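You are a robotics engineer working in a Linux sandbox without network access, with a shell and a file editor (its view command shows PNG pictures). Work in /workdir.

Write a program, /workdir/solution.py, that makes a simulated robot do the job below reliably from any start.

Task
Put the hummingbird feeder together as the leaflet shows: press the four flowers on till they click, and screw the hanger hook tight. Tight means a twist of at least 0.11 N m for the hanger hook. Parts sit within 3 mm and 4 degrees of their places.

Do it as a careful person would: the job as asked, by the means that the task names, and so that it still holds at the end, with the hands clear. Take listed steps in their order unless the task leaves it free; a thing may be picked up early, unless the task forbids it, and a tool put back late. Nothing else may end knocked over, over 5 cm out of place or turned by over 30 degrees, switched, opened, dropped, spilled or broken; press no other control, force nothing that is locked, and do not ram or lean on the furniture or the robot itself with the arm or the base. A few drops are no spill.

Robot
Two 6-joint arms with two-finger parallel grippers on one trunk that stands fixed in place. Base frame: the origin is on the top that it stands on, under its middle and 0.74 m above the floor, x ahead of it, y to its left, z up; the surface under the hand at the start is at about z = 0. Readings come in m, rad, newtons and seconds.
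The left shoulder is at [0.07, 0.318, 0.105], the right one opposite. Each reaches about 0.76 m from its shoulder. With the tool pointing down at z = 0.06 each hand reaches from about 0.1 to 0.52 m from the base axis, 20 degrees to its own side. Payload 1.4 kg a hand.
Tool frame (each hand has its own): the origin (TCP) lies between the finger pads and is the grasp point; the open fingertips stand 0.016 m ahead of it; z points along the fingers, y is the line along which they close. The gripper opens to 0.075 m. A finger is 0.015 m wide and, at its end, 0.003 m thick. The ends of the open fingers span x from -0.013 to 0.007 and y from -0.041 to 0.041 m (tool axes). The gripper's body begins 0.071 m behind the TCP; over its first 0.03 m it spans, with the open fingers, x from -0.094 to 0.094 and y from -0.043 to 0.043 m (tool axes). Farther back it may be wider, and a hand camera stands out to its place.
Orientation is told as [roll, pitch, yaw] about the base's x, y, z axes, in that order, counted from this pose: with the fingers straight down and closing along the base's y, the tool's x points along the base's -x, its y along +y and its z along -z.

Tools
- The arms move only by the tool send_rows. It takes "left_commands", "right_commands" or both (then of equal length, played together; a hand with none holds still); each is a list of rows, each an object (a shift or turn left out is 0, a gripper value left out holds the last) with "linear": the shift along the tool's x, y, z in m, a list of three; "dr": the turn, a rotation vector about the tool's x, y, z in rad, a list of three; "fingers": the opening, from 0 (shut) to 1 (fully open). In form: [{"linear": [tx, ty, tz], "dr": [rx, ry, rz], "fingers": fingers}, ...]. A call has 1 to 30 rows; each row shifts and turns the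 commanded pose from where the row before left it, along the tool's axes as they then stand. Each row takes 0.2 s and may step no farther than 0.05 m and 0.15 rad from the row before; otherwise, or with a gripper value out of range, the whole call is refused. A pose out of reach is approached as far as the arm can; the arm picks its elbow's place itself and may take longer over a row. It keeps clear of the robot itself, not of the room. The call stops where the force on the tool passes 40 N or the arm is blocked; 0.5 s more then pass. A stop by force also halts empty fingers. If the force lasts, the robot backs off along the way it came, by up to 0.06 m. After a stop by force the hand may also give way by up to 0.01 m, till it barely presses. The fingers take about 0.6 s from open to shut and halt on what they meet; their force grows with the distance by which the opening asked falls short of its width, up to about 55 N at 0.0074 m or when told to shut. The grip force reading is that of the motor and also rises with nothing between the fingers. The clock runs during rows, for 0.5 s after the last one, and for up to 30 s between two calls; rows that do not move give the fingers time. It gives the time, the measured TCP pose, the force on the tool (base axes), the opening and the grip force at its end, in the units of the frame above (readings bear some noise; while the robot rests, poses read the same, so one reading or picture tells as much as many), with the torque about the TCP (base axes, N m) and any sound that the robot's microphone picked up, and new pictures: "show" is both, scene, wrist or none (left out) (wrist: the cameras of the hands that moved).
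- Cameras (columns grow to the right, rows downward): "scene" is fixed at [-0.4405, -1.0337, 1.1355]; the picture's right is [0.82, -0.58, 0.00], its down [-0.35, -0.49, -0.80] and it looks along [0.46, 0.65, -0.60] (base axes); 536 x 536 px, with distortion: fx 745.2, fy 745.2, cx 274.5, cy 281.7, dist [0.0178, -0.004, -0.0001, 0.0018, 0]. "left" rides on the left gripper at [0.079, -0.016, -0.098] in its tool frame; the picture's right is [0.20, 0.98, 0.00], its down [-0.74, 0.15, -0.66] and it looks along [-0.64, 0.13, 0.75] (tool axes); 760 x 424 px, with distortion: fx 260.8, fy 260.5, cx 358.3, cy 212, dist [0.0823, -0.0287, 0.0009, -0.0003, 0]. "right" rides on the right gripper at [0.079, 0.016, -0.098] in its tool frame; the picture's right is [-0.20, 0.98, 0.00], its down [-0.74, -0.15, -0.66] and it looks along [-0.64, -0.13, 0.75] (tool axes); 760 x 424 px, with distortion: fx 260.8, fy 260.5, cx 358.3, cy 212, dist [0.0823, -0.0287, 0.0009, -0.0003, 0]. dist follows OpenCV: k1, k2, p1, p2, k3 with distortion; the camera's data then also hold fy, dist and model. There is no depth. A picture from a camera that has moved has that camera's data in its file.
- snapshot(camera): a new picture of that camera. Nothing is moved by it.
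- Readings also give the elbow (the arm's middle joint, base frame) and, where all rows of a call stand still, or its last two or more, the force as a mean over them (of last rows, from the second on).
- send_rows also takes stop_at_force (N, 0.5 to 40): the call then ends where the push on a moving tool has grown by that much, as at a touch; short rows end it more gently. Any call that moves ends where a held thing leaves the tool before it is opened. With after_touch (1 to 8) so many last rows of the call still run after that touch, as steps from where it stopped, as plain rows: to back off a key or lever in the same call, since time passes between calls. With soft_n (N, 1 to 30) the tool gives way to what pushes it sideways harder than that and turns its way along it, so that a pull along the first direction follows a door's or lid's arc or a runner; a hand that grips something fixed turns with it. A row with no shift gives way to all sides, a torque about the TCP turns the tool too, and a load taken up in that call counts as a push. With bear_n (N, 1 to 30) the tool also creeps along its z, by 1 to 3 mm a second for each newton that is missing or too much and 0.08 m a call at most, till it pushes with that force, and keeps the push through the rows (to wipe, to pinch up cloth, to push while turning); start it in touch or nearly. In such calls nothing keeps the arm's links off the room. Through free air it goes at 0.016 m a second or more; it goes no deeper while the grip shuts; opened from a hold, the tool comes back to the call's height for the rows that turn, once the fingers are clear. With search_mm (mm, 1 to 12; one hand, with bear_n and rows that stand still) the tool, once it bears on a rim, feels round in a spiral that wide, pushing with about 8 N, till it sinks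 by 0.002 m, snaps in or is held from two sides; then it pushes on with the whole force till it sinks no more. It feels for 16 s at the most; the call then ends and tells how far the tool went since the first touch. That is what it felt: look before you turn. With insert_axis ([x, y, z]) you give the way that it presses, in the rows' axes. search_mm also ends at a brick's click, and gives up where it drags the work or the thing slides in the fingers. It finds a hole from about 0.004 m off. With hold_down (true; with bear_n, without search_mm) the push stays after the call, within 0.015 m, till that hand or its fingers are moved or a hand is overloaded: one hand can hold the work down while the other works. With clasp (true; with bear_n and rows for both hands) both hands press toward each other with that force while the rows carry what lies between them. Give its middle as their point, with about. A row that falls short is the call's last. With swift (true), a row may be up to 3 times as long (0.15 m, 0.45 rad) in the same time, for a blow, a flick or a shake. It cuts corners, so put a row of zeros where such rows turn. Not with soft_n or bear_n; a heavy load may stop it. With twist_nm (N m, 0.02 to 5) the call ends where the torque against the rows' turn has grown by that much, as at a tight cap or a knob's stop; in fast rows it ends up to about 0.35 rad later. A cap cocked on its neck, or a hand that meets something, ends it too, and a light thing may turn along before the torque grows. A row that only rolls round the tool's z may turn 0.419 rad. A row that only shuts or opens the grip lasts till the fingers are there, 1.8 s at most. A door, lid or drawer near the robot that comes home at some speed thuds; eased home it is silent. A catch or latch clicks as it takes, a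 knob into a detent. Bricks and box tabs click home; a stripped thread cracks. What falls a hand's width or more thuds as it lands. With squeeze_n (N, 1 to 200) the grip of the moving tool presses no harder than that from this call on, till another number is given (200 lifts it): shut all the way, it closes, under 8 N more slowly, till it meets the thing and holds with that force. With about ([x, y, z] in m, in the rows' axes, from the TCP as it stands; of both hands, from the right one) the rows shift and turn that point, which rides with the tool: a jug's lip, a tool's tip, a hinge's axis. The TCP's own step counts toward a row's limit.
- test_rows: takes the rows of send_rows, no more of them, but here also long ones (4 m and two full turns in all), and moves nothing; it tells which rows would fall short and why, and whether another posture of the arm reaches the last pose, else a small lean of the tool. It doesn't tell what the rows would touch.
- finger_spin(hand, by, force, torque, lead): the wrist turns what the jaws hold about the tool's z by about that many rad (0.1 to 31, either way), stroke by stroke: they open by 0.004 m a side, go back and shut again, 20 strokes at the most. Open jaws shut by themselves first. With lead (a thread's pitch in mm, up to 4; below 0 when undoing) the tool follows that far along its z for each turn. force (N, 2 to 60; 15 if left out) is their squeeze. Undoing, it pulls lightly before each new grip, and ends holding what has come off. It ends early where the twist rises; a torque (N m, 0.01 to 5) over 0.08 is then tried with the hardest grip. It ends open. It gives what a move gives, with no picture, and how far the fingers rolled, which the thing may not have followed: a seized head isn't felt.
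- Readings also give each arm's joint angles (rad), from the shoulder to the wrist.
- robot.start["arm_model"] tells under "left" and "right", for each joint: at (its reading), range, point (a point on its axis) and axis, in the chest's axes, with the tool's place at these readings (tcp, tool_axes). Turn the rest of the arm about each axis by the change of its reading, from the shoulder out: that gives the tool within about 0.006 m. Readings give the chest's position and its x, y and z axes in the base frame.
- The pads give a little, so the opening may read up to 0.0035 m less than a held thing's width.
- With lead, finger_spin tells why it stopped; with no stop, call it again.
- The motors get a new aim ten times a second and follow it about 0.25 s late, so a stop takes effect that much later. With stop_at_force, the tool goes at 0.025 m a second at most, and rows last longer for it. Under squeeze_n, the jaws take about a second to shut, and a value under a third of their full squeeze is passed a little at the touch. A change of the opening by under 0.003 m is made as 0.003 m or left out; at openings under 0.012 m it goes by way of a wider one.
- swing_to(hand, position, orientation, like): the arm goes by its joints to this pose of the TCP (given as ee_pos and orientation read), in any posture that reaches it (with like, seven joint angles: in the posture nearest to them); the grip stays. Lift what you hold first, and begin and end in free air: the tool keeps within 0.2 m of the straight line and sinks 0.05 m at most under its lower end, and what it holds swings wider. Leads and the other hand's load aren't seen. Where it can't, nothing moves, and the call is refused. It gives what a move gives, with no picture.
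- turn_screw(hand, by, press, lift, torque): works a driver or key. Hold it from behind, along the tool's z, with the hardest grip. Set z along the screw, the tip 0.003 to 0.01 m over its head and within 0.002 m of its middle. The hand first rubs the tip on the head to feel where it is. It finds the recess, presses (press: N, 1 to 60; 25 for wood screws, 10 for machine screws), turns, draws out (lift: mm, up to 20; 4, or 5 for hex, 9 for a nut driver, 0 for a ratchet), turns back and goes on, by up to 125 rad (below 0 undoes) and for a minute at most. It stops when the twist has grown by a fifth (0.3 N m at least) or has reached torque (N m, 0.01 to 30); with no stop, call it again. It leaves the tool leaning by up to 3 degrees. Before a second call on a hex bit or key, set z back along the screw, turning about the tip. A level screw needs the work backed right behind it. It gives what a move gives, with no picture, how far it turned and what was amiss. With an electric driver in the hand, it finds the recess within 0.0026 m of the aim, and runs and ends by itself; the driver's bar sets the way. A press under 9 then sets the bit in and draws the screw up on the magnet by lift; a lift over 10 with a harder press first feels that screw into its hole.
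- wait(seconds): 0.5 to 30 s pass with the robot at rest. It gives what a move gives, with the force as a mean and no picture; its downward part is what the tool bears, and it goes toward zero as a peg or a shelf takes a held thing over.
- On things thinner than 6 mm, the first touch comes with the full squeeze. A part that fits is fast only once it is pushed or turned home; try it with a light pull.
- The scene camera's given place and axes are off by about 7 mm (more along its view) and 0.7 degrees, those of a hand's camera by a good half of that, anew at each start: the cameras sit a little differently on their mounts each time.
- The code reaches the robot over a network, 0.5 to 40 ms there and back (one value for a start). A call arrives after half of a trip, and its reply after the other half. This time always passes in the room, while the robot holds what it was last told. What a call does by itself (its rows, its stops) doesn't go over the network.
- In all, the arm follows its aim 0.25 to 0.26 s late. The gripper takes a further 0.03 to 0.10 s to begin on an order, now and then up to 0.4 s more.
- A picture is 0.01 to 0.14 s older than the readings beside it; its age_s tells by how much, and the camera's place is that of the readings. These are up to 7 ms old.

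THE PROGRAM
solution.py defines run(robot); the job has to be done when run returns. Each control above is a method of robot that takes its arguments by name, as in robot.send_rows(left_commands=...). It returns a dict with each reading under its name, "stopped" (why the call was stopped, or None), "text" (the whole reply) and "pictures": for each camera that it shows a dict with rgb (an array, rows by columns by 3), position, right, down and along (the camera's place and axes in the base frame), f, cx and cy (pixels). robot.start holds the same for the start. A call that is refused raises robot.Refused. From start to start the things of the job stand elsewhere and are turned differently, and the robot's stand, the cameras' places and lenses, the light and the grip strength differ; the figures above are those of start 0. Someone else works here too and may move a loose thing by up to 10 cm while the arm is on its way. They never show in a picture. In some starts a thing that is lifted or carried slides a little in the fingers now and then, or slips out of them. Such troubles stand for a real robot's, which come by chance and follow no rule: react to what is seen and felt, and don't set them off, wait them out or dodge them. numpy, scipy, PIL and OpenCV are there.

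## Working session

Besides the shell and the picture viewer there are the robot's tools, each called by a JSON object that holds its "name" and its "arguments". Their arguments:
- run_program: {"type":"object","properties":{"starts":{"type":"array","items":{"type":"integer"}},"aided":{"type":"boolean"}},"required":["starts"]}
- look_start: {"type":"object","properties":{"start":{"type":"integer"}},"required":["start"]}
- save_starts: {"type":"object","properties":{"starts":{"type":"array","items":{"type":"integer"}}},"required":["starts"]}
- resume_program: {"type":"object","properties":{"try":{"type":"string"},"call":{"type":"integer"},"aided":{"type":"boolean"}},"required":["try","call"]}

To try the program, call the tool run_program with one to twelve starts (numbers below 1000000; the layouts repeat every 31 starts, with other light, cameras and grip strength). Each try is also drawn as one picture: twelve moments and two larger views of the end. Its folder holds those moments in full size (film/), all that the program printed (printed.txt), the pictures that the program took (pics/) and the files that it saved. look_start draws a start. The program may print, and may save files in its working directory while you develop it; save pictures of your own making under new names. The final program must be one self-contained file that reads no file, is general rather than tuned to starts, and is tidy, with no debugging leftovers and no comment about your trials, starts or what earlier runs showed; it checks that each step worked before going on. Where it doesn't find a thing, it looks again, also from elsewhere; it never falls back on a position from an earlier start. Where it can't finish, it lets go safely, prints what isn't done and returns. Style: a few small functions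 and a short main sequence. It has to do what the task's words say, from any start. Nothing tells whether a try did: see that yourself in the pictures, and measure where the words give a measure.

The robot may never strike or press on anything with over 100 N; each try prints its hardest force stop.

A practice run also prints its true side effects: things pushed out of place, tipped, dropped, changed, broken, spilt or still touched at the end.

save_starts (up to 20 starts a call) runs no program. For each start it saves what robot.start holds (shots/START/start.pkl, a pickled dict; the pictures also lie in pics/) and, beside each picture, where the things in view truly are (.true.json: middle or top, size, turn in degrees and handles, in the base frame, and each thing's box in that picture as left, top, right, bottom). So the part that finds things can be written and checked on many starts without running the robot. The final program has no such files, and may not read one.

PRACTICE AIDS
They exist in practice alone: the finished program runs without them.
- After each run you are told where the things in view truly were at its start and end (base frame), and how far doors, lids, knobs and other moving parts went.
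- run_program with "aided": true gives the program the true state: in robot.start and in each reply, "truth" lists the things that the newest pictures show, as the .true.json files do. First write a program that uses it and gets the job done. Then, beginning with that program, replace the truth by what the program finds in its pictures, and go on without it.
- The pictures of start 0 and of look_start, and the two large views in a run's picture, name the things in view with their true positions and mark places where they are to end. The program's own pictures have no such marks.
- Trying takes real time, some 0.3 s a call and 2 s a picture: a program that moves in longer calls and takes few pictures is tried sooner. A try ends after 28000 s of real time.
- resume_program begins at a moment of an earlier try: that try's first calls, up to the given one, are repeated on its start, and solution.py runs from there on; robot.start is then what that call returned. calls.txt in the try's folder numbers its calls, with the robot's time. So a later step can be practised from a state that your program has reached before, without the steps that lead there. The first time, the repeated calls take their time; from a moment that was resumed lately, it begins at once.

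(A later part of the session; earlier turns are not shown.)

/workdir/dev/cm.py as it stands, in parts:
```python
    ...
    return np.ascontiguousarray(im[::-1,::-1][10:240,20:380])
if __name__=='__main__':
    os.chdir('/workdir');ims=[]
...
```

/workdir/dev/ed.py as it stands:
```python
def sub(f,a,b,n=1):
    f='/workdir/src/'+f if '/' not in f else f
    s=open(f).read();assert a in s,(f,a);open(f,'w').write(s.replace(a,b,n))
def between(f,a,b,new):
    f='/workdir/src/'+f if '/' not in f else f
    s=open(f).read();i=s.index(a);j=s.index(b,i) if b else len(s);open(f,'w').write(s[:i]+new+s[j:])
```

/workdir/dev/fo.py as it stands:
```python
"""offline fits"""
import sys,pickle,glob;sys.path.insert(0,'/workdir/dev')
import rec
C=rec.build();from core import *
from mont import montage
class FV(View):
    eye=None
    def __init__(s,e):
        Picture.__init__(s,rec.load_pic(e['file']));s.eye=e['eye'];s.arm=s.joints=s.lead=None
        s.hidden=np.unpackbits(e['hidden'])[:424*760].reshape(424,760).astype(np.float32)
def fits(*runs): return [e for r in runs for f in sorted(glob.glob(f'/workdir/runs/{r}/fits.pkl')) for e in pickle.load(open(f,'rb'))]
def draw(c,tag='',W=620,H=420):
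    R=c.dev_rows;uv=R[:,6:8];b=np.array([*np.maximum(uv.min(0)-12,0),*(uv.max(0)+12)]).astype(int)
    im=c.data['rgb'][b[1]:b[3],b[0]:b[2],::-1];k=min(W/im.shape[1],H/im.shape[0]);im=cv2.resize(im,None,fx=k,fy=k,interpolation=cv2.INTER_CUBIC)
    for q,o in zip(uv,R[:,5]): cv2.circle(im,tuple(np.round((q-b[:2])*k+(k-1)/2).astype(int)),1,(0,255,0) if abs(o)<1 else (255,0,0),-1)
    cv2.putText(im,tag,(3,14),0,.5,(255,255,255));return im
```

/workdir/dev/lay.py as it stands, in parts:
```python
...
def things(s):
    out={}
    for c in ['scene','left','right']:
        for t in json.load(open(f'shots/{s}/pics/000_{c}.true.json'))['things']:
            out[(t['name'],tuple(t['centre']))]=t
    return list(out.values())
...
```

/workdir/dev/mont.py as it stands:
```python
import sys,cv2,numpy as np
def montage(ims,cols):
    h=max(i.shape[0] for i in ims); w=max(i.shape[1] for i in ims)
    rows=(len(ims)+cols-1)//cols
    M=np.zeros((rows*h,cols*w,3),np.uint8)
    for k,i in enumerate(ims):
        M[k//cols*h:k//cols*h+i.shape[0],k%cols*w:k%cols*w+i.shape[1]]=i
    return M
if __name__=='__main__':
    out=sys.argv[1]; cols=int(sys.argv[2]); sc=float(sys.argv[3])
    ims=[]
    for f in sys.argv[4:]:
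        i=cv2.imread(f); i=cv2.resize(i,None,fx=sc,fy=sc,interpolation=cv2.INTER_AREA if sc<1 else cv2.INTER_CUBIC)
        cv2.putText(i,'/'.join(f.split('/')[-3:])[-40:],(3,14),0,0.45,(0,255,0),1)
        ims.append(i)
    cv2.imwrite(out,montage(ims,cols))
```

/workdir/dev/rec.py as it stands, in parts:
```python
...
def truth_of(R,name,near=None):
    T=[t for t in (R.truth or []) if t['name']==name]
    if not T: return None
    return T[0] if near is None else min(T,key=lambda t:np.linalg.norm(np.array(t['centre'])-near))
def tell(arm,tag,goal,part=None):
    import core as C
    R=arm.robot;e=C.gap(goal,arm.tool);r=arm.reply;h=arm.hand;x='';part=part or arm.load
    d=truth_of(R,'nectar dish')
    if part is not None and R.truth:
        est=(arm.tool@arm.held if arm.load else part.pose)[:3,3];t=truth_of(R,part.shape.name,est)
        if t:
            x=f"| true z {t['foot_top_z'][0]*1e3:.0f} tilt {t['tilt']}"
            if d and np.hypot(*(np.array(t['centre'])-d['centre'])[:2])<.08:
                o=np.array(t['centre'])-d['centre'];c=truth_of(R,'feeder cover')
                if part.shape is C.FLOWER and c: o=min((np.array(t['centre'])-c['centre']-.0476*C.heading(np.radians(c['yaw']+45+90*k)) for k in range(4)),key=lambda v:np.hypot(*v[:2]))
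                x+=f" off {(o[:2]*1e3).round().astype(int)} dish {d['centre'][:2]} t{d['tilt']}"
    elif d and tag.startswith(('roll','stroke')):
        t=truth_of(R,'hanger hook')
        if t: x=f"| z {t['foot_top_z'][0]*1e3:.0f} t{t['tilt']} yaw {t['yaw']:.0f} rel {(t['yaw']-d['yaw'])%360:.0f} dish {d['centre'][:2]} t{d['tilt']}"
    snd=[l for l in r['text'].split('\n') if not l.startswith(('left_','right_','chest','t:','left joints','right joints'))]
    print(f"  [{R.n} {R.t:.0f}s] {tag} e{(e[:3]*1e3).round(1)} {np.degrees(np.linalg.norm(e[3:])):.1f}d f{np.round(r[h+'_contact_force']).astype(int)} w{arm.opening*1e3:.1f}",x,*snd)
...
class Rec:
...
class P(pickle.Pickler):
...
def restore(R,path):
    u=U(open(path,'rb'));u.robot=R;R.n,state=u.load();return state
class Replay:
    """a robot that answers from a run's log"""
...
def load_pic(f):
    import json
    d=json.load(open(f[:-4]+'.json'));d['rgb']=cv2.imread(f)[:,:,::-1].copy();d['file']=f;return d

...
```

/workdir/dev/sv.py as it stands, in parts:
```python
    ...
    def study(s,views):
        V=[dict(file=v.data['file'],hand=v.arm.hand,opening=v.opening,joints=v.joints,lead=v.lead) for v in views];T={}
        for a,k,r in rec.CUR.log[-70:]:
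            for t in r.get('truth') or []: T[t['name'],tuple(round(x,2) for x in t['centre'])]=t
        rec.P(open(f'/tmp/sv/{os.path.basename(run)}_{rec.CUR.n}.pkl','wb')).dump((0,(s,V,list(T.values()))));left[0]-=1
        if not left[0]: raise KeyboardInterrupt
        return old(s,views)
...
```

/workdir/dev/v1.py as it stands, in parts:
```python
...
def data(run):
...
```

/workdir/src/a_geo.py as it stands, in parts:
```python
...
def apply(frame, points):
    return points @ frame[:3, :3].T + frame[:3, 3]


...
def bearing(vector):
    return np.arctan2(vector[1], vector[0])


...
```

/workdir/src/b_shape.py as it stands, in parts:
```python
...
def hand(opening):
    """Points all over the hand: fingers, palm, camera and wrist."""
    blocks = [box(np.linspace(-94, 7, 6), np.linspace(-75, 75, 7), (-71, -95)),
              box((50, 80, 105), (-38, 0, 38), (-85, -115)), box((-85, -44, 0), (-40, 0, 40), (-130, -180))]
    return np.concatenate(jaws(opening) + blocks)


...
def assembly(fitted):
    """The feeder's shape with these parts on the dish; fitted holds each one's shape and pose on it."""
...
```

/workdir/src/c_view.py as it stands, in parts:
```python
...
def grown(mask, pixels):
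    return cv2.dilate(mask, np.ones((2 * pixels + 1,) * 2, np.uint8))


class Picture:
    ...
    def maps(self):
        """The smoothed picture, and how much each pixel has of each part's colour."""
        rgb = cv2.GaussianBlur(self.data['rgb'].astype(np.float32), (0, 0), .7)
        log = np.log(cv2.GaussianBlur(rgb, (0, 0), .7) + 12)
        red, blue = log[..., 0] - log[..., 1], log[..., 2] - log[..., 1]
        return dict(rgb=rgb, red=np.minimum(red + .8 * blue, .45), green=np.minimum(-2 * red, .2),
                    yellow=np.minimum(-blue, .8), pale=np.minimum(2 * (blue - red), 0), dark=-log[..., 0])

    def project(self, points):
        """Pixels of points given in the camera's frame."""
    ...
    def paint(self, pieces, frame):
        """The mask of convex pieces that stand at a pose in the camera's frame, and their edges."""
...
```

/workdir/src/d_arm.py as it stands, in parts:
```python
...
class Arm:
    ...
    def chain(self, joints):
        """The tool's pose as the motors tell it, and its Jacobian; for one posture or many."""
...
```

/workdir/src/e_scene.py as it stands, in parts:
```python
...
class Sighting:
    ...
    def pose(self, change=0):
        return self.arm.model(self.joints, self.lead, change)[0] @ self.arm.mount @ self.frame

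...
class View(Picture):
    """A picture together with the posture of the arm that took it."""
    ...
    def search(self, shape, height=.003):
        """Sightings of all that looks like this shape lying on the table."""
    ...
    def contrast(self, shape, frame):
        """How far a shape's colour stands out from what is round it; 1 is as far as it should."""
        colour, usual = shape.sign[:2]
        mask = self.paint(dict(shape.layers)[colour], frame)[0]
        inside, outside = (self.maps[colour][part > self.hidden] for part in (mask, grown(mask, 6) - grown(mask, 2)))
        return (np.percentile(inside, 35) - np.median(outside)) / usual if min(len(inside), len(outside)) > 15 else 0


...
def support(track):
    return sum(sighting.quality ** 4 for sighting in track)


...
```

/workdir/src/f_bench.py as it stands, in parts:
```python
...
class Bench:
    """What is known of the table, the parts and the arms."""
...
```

```bash
cd /workdir && cat > dev/se.py <<'E'
"""offline survey evaluation"""
import sys;sys.path.insert(0,'/workdir/dev')
from fo import *
import os,time,io,contextlib
def load(path):
    run='/workdir/runs/'+os.path.basename(path).rsplit('_',1)[0];R=rec.Rec(rec.Replay(run));B,V,T=rec.restore(R,path);R.truth=T;A={a.hand:a for a in B.arms};views=[]
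    for v in V:
        a=A[v['hand']];a.opening=v['opening'];w=View(a,rec.load_pic(v['file']));w.joints,w.lead=v['joints'],v['lead'];views.append(w)
    return B,views,T
def one(path):
    B,views,T=load(path);t0=time.process_time();o=os.path.basename(path)[:-4].replace('start','')+f' n{len(B.fitted)} '
    try:
        with contextlib.redirect_stdout(io.StringIO()): B.study(views)
    except Trouble as e: return o+str(e)
    for p in B.parts:
        t=rec.truth_of(rec.CUR,{'feeder':'nectar dish'}.get(p.shape.name,p.shape.name),p.pose[:3,3]);c=apply(p.pose,.0585*UP) if p.shape.name==HOOK.name else p.pose[:3,3]
        e=norm((c-t['centre'])[:2])*1e3 if t else -1
        if p.shape.name=='feeder' and len(B.fitted)>1:
            fl=[s for k,s in B.fitted if k is FLOWER];F=[np.array(t['centre']) for t in T if t['name']==FLOWER.name]
            if fl: o+='yaw%.0f '%max(min(norm((apply(p.pose,s[:3,3])-f)[:2]) for f in F)*1e3 for s in fl)
        if p.shape is not FLOWER or e>8 or support(p.track)<1: o+=f"{'STAND' if p.shape is STANDING else p.shape.name.split()[-1]} {support(p.track):.1f}/{e:.0f} "
    miss=[s.name.split()[-1] for s in set(KIT[len(B.fitted):]) if sum(p.shape.name==s.name for p in B.parts)<KIT[len(B.fitted):].count(s)]
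    return o+(f'MISS {miss}' if miss else '')+f' {time.process_time()-t0:.0f}s'
if __name__=='__main__':
    import multiprocessing as mp
    with mp.Pool(2) as P:
        for l in P.imap(one,sorted(f for a in sys.argv[1:] for f in glob.glob(f'/tmp/sv/*{a}*.pkl'))): print(l,flush=True)
E
python - <<'E'
import sys;sys.path.insert(0,'/workdir/dev')
from ed import *
sub('e_scene.py','''        colour, usual = shape.sign[:2]
        mask = self.paint(dict(shape.layers)[colour], frame)[0]
        inside, outside = (self.maps[colour][part > self.hidden] for part in (mask, grown(mask, 6) - grown(mask, 2)))
''','''        (colour, usual), hidden, mask = shape.sign[:2], self.hidden, 0
        for _, pieces in shape.layers[:list(dict(shape.layers)).index(colour) + 1]:
            hidden, mask = hidden + mask, self.paint(pieces, frame)[0]
        inside, outside = (self.maps[colour][part > hidden] for part in (mask, grown(mask, 6) - grown(mask, 2)))
''')
E
time python dev/se.py ""
```

```text
024_0_70 n0 dish 4.3/6 ring 2.3/7 cover 6.6/8 moat 3.8/5 hook 0.7/6  16s
024_12_67 n0 dish 4.6/13 ring 3.3/22 cover 6.0/11 flower 7.1/12 flower 5.3/9 flower 4.5/12 moat 1.7/32 hook 1.0/39  15s
024_22_72 n0 dish 5.3/10 ring 4.4/8 cover 6.1/9 flower 3.5/8 moat 3.2/9 hook 0.5/11  17s
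024_30_66 n0 dish 2.9/7 ring 3.6/8 cover 7.0/6 flower 2.7/9 moat 1.5/9 hook 0.6/8  16s
026_10_230 n2 feeder 4.2/5 moat 1.0/11 hook 0.3/15  13s
026_10_303 n2 feeder 3.6/4 moat 1.0/12 hook 0.4/14  12s
026_10_379 n2 feeder 3.4/3 flower 4.9/9 moat 1.0/11 hook 0.3/14  14s
026_10_66 n0 dish 4.9/3 ring 2.4/9 cover 6.3/12 moat 1.0/9 hook 0.3/14  15s
026_11_303 n5 the dish is not to be seen
026_11_560 n8 the dish is not to be seen
026_11_64 n0 dish 5.2/12 ring 2.3/13 cover 6.5/11 flower 6.2/11 flower 4.7/12 flower 3.1/12 moat 0.9/13 hook 0.1/12  16s
026_17_70 n0 dish 2.4/18 ring 3.1/14 cover 1.7/23 flower 8.1/14 flower 5.0/14 flower 3.7/17 flower 2.5/17 moat 5.5/9 hook 3.7/10  20s
026_1_530 n7 the dish is not to be seen
026_1_611 n7 the dish is not to be seen
026_1_62 n0 dish 5.2/6 ring 3.0/11 cover 4.5/8 flower 3.5/9 moat 5.5/9 hook 1.6/10  15s
026_1_690 n7 the dish is not to be seen
026_2_143 n0 dish 4.2/11 ring 3.5/8 cover 5.1/19 flower 3.7/16 flower 2.0/16 flower 1.7/19 moat 2.7/9 hook 1.0/10  15s
026_2_371 n3 the dish is not to be seen
026_2_66 n0 dish 3.6/11 ring 2.4/10 cover 5.4/16 flower 3.6/16 flower 1.4/15 flower 1.0/18 moat 1.1/13 hook 1.0/9  16s
026_2_706 n3 the dish is not to be seen
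026_3_345 n5 the dish is not to be seen
026_3_66 n0 dish 3.2/16 ring 1.8/19 cover 7.8/16 flower 7.2/16 flower 4.0/15 flower 3.1/18 flower 2.7/17 moat 2.8/11 hook 0.2/15  15s
026_4_353 n6 the dish is not to be seen
026_4_423 n6 the dish is not to be seen
026_4_497 n6 the dish is not to be seen
026_4_65 n0 dish 4.1/18 ring 3.1/19 cover 5.5/18 flower 6.0/18 flower 3.8/17 flower 2.1/13 flower 1.6/15 moat 2.6/14 hook 1.6/20  18s
026_5_402 n7 the dish is not to be seen
026_5_508 n7 the dish is not to be seen
026_5_570 n7 the dish is not to be seen
026_5_67 n0 dish 2.5/16 ring 3.2/18 cover 5.9/20 flower 6.2/10 flower 4.4/18 flower 3.8/14 moat 2.4/27 hook 0.4/32  17s
026_6_545 n7 the dish is not to be seen
026_6_607 n7 the dish is not to be seen
026_6_66 n0 dish 5.0/4 ring 3.3/4 cover 6.2/9 moat 3.0/4 hook 1.5/2  18s
026_6_668 n7 the dish is not to be seen
026_7_141 n0 dish 3.5/8 ring 1.7/6 cover 7.7/16 flower 4.4/10 flower 4.4/10 flower 2.7/14 flower 2.1/12 moat 3.6/7 hook 0.9/8  15s
026_7_218 n0 dish 3.8/10 ring 1.1/9 cover 7.6/16 flower 4.5/12 flower 4.0/10 flower 3.2/15 flower 2.3/10 moat 3.7/10 hook 0.6/8  15s
026_7_455 n0 dish 4.7/8 ring 1.1/9 cover 7.7/16 flower 4.5/11 flower 4.2/10 flower 2.5/15 flower 2.2/13 moat 3.7/7 MISS ['hook'] 15s
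026_7_65 n0 dish 4.1/9 ring 1.0/10 cover 6.9/16 flower 4.2/11 flower 3.4/10 flower 2.9/15 flower 2.8/13 moat 3.6/7 hook 0.5/11  16s
026_8_456 n7 the dish is not to be seen
026_8_518 n7 the dish is not to be seen
026_8_581 n7 the dish is not to be seen
026_8_69 n0 dish 6.4/11 ring 3.4/13 cover 5.5/8 flower 5.5/10 flower 5.0/10 flower 4.3/8 moat 3.9/10 hook 0.6/11  16s
026_9_317 n5 the dish is not to be seen
026_9_411 n5 the dish is not to be seen
026_9_504 n5 the dish is not to be seen
026_9_65 n0 dish 6.7/10 ring 1.6/10 cover 8.0/10 moat 2.0/17 MISS ['hook'] 15s
real	4m48.233s
user	7m42.257s
sys	0m1.612s
```

```bash
cd /workdir && cat > /tmp/g.py <<'E'
import sys;sys.path.insert(0,'/workdir/dev')
from se import *
ims=[]
for f in sys.argv[1:]:
    B,views,T=load(f'/tmp/sv/{f}.pkl');S=assembly(B.fitted);out=[]
    for v in views:
        for s in v.search(S,.015):
            if s.share>.2:
                v.fit(S,s.frame,np.eye(6)*1e-8,v.hidden,(2,));out.append((s.share,s.quality,draw(v,'%s %.2f %.2f r%.2f'%(f,s.share,s.quality,s.range),470,330)))
    out.sort(key=lambda x:-x[0]);print(f,[(round(a,2),round(b,2)) for a,b,_ in out]);ims+=[o[2] for o in out[:3]]
cv2.imwrite('/tmp/m.png',montage(ims,3))
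E
python /tmp/g.py 026_start11_560 026_start2_371 026_start4_353 026_start5_402
```

```text
026_start11_560 [(0.78, 0.0), (0.74, 0.0), (0.72, 0.0), (0.71, 0.0), (0.7, 0.0), (0.66, 0.0), (0.26, 0.0), (0.23, 0.01), (0.21, 0.0)]
026_start2_371 [(0.88, 0.0), (0.87, 0.0), (0.85, 0.0), (0.84, 0.0), (0.82, 0.0), (0.77, 0.0), (0.75, 0.0), (0.3, 0.0), (0.26, 0.0), (0.24, 0.0), (0.21, 0.0)]
026_start4_353 [(0.86, 0.0), (0.82, 0.0), (0.79, 0.0), (0.79, 0.0), (0.76, 0.0), (0.72, 0.0), (0.64, 0.0), (0.24, 0.04), (0.24, 0.0), (0.24, 0.01), (0.22, 0.0)]
026_start5_402 [(0.79, 0.0), (0.63, 0.0), (0.24, 0.0), (0.22, 0.0)]
```

View /tmp/m.png

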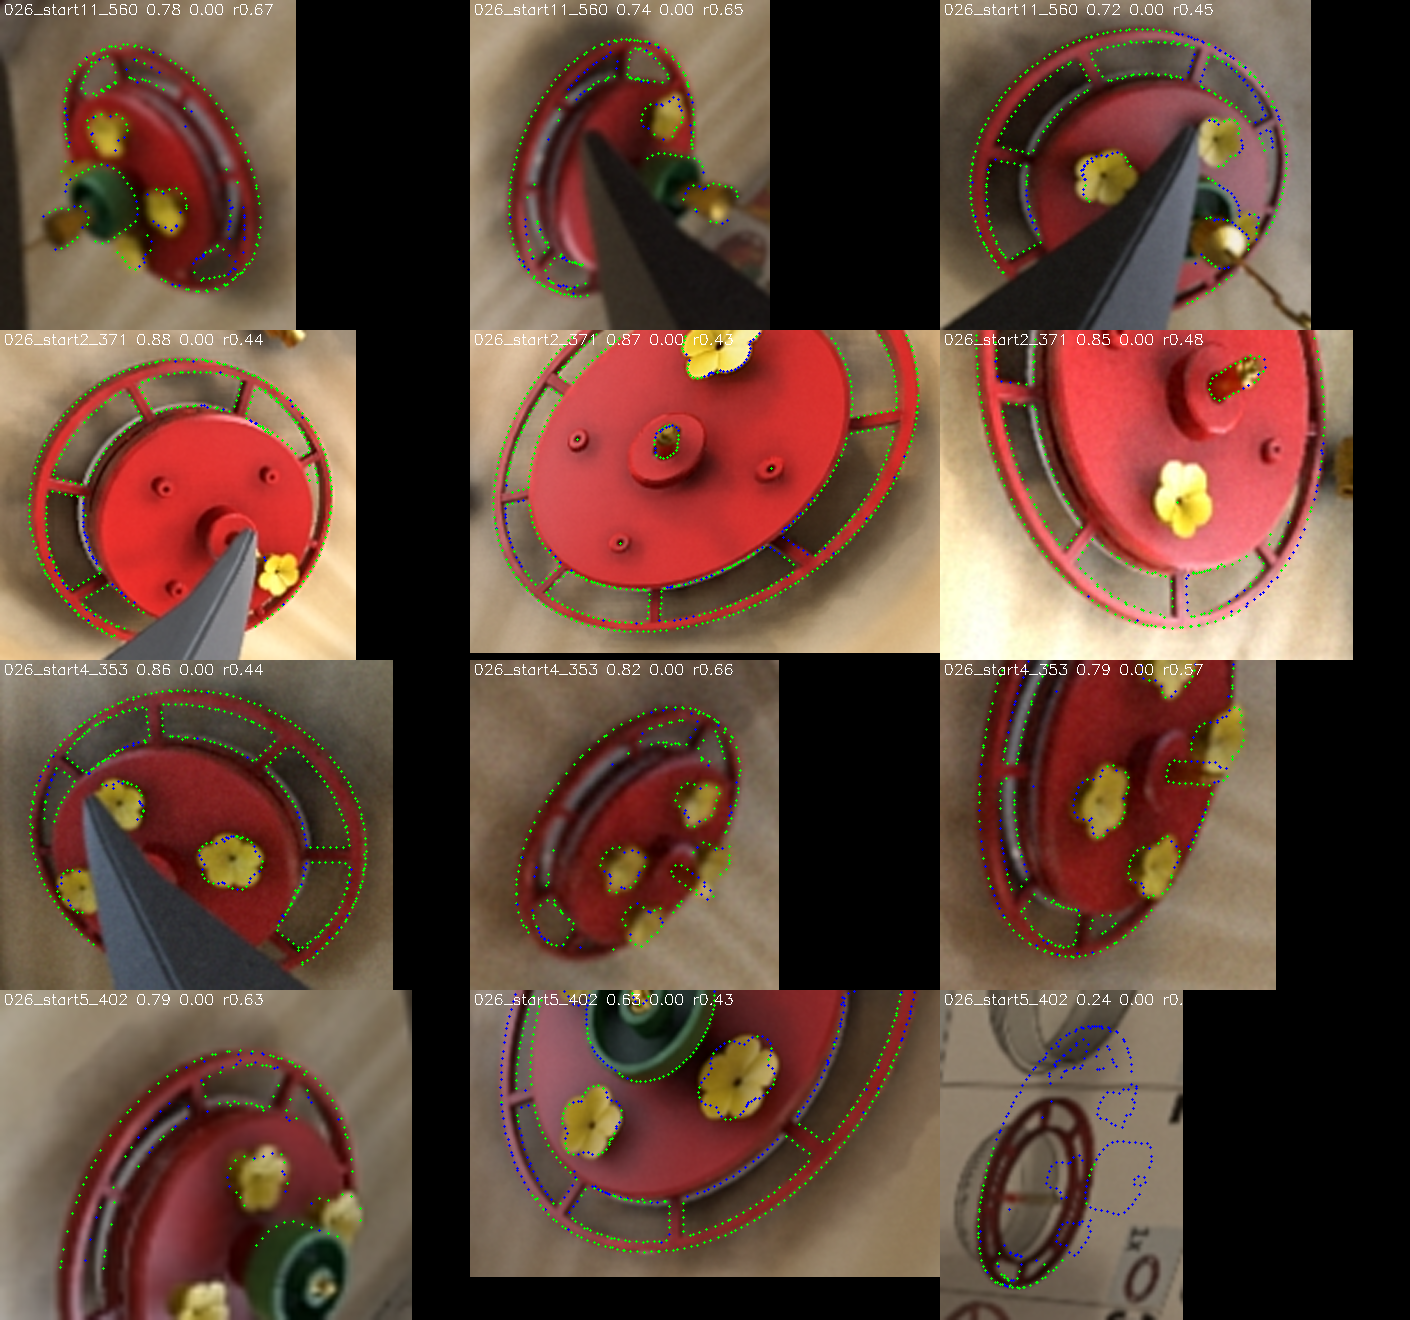

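```bash
cd /workdir && python - <<'E'
import sys;sys.path.insert(0,'/workdir/dev')
from ed import *
sub('e_scene.py','''        for _, pieces in shape.layers[:list(dict(shape.layers)).index(colour) + 1]:
            hidden, mask = hidden + mask, self.paint(pieces, frame)[0]
''','''        for name, pieces in shape.layers:
            hidden, mask = hidden + mask, self.paint(pieces, frame)[0]
            if name == colour:
                break
''')
E
cat > /tmp/g.py <<'E'
import sys;sys.path.insert(0,'/workdir/dev')
from se import *
ims=[]
for f in sys.argv[1:]:
    B,views,T=load(f'/tmp/sv/{f}.pkl')
    with contextlib.redirect_stdout(io.StringIO()): B.study(views)
    t=[t for t in T if t['name']==HOOK.name]
    if not t: print(f,'no truth');continue
    t=t[0];c=np.array(t['centre']);out=[];row=[]
    for v in views:
        p=apply(inv(v.eye),c);uv=v.project(p)
        if p[2]>0 and 0<uv[0]<760 and 0<uv[1]<424:
            S=[s for s in v.search(HOOK) if norm(apply(s.pose(),.0585*UP)-c)<.06];q=max([(s.quality,s.share) for s in S]+[(0,0)])
            w=int(260*.11/norm(p)*1.3);im=cv2.getRectSubPix(v.data['rgb'][...,::-1].copy(),(2*w,2*w),tuple(map(float,uv)));im=cv2.resize(im,(230,230),interpolation=cv2.INTER_CUBIC)
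            cv2.putText(im,'%s q%.2f s%.2f r%.2f'%(f[9:],*q,norm(p)),(2,12),0,.4,(255,255,255));row.append((norm(p),im))
    row=[r[1] for r in sorted(row,key=lambda r:r[0])][:6];ims+=row+[np.zeros((230,230,3),np.uint8)]*(6-len(row));print(f,c,t['yaw'],t['tilt'])
cv2.imwrite('/tmp/m.png',montage(ims,6))
E
python /tmp/g.py 026_start9_65 026_start7_455 026_start11_64 026_start3_66 026_start10_66 026_start5_67
```

```text
026_start9_65 [0.502 0.468 0.009] -121.0 96
026_start7_455 [0.254 0.111 0.051] -103.0 39
026_start11_64 [0.33  0.71  0.009] 154.0 96
026_start3_66 [0.591 0.384 0.009] 90.0 97
026_start10_66 [0.407 0.596 0.009] -158.0 97
026_start5_67 [0.403 0.594 0.009] -110.0 96
```

View /tmp/m.png

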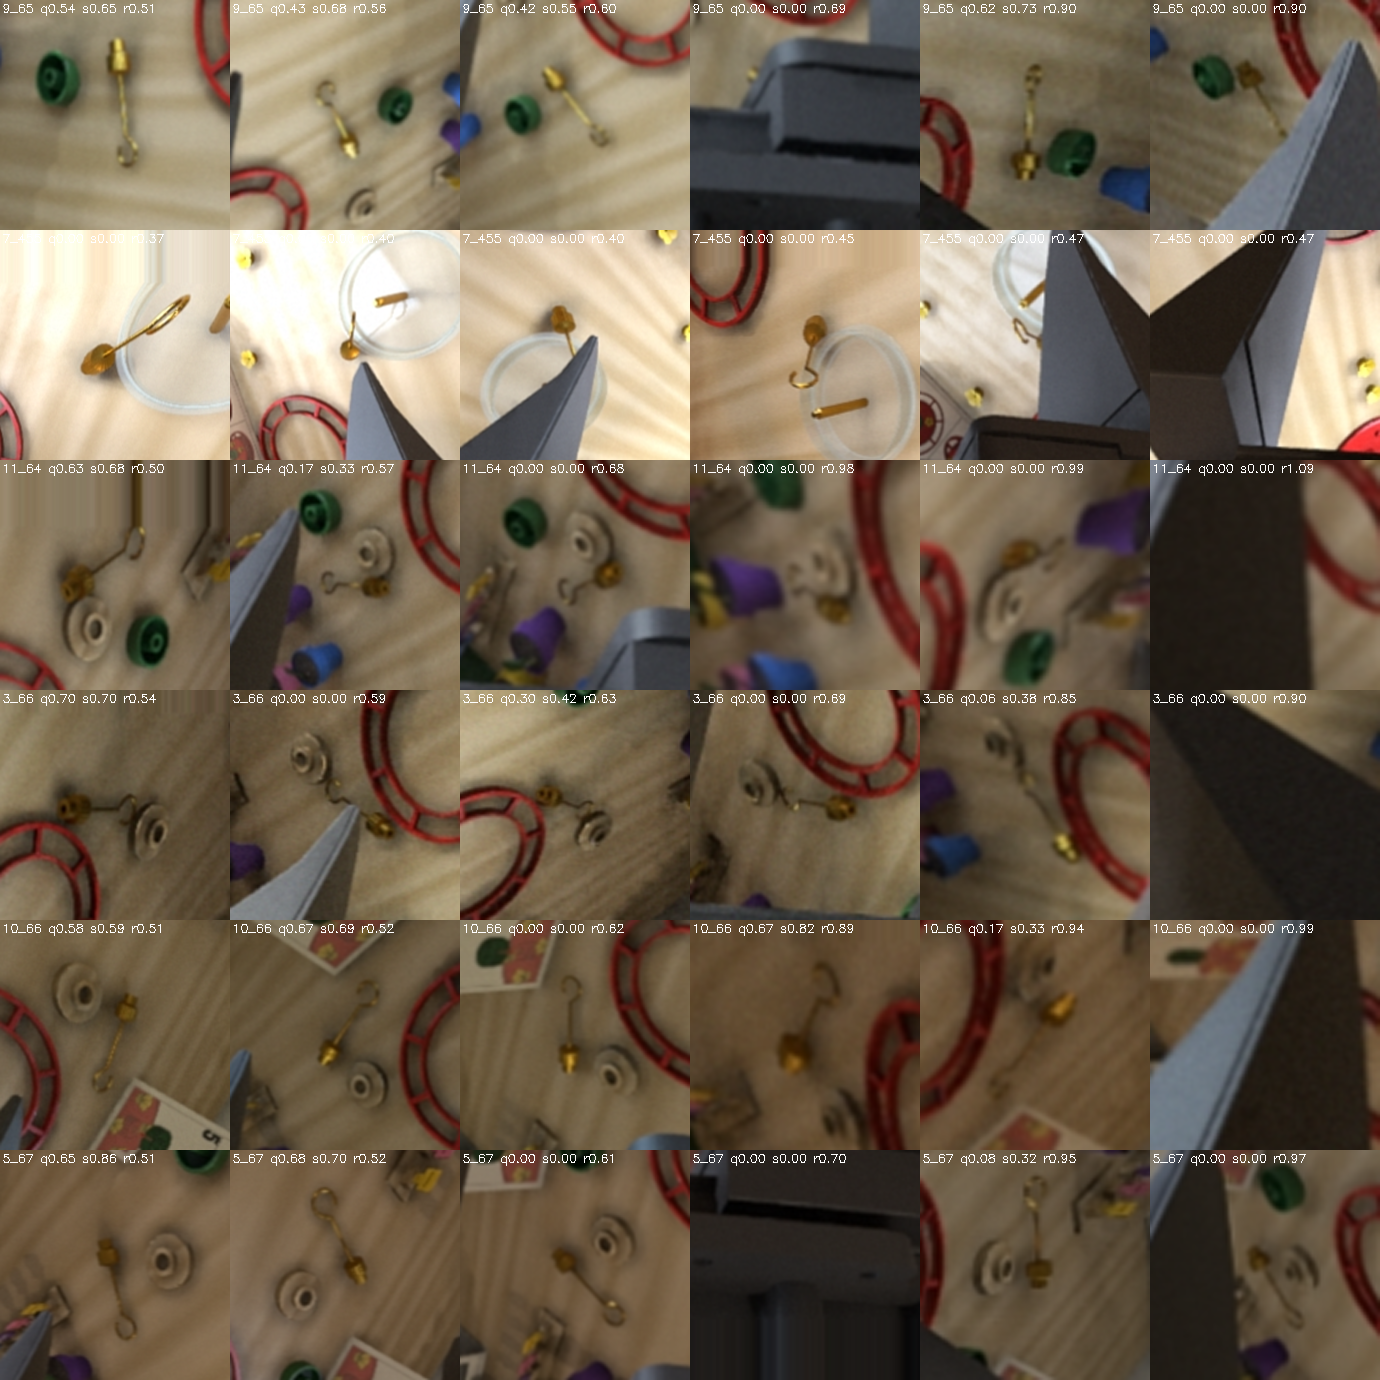

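```bash
cd /workdir && cat > /tmp/g.py <<'E'
import sys;sys.path.insert(0,'/workdir/dev')
from fo import *
from lay import things
R=rec.Rec(rec.Replay('/workdir/runs/026_start4'));B=Bench(R);a=B.arms[0]
for q in([0,-.6,1.7,1.35,1.35,1.65],[0,-.6,1.7,1.35,1.79,-1.65],[0,0,.9,1.4,1.57,0],[0,.1,1.1,1.2,1.57,0],[0,.3,.7,1.2,1.57,0],[0,.2,.8,1.4,1.57,0],[0,.2,.6,1.5,1.57,1.65],REST):
    T=a.chain(np.array(q,float))[0];E=T@a.mount;print(q,'tool',(T[:3,3]-a.base).round(2),'cam',(E[:3,3]-a.base).round(2),'dir',E[:3,2].round(2),'low',apply(T,hand(.075))[:,2].min().round(2))
for s in range(31):
    o=''
    for t in things(s):
        c=np.array(t['centre']);r=min(norm((c-a.base)[:2]) for a in B.arms)
        if t['name'] in(HOOK.name,MOAT.name,RING.name,COVER.name,FLOWER.name) and r>.5:
            a_=min(B.arms,key=lambda a:norm((c-a.base)[:2]));o+=f" | {t['name']} r{r:.2f} {c[:2]} bear {np.degrees(bearing(c-a_.base)):.0f} yaw {t['yaw']} size {t['size'][:2]} {t.get('handles','')}"
    if o: print(s,o)
E
python /tmp/g.py
```

```text
[0, -0.6, 1.7, 1.35, 1.35, 1.65] tool [ 0.21 -0.08  0.32] cam [ 0.16 -0.13  0.42] dir [ 0.42  0.45 -0.79] low 0.28
[0, -0.6, 1.7, 1.35, 1.79, -1.65] tool [0.21 0.08 0.32] cam [0.13 0.14 0.4 ] dir [ 0.62 -0.47 -0.62] low 0.28
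[0, 0, 0.9, 1.4, 1.57, 0] tool [ 0.32 -0.    0.38] cam [ 0.2  -0.02  0.38] dir [ 0.99  0.13 -0.02] low 0.35
[0, 0.1, 1.1, 1.2, 1.57, 0] tool [ 0.38 -0.    0.31] cam [ 0.26 -0.02  0.32] dir [ 0.98  0.13 -0.12] low 0.29
[0, 0.3, 0.7, 1.2, 1.57, 0] tool [ 0.44 -0.    0.36] cam [ 0.32 -0.02  0.36] dir [0.99 0.13 0.08] low 0.33
[0, 0.2, 0.8, 1.4, 1.57, 0] tool [ 0.38 -0.    0.34] cam [ 0.25 -0.02  0.36] dir [ 0.98  0.13 -0.12] low 0.32
[0, 0.2, 0.6, 1.5, 1.57, 1.65] tool [ 0.39 -0.04  0.42] cam [ 0.33 -0.12  0.5 ] dir [ 0.44  0.63 -0.64] low 0.38
[-0.3  -0.6   1.7   1.35  1.57  0.  ] tool [0.17 0.05 0.27] cam [0.06 0.   0.3 ] dir [ 0.89  0.42 -0.17] low 0.26
3  | hanger hook r0.54 [0.591 0.384] bear 9 yaw 90.0 size [0.031, 0.025] 
9  | ant moat r0.57 [0.584 0.521] bear 23 yaw -107.0 size [0.051, 0.051] 
11  | ant moat r0.54 [0.421 0.697] bear 48 yaw 74.0 size [0.051, 0.051] 
12  | ant moat r0.55 [0.594 0.426] bear 13 yaw 94.0 size [0.051, 0.051]  | hanger hook r0.67 [0.723 0.411] bear 9 yaw -30.0 size [0.031, 0.025] 
13  | feeder cover r0.50 [ 0.532 -0.126] bear 20 yaw -117.0 size [0.144, 0.144] 
14  | feeder cover r0.50 [ 0.483 -0.032] bear 32 yaw 7.0 size [0.144, 0.144] 
16  | hanger hook r0.53 [0.555 0.489] bear 21 yaw -61.0 size [0.031, 0.025] 
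21  | hanger hook r0.50 [0.499 0.06 ] bear -29 yaw 108.0 size [0.031, 0.025] 
22  | hanger hook r0.51 [0.524 0.512] bear 25 yaw 97.0 size [0.031, 0.025] 
23  | hanger hook r0.58 [0.564 0.593] bear 30 yaw -29.0 size [0.031, 0.025] 
24  | perch ring r0.56 [ 0.565 -0.049] bear 26 yaw -176.0 size [0.196, 0.196]  | ant moat r0.63 [0.675 0.158] bear -13 yaw 139.0 size [0.051, 0.051]  | hanger hook r0.72 [ 0.762 -0.139] bear 13 yaw -169.0 size [0.031, 0.025] 
25  | feeder cover r0.50 [0.468 0.005] bear -36 yaw -76.0 size [0.144, 0.144]  | ant moat r0.59 [0.56  0.614] bear 32 yaw -74.0 size [0.051, 0.051] 
27  | feeder flower r0.50 [0.461 0.001] bear -37 yaw 63.0 size [0.03, 0.03] 
30  | ant moat r0.56 [0.531 0.594] bear 32 yaw -49.0 size [0.051, 0.051]  | hanger hook r0.53 [0.428 0.686] bear 46 yaw -73.0 size [0.031, 0.025] 
```

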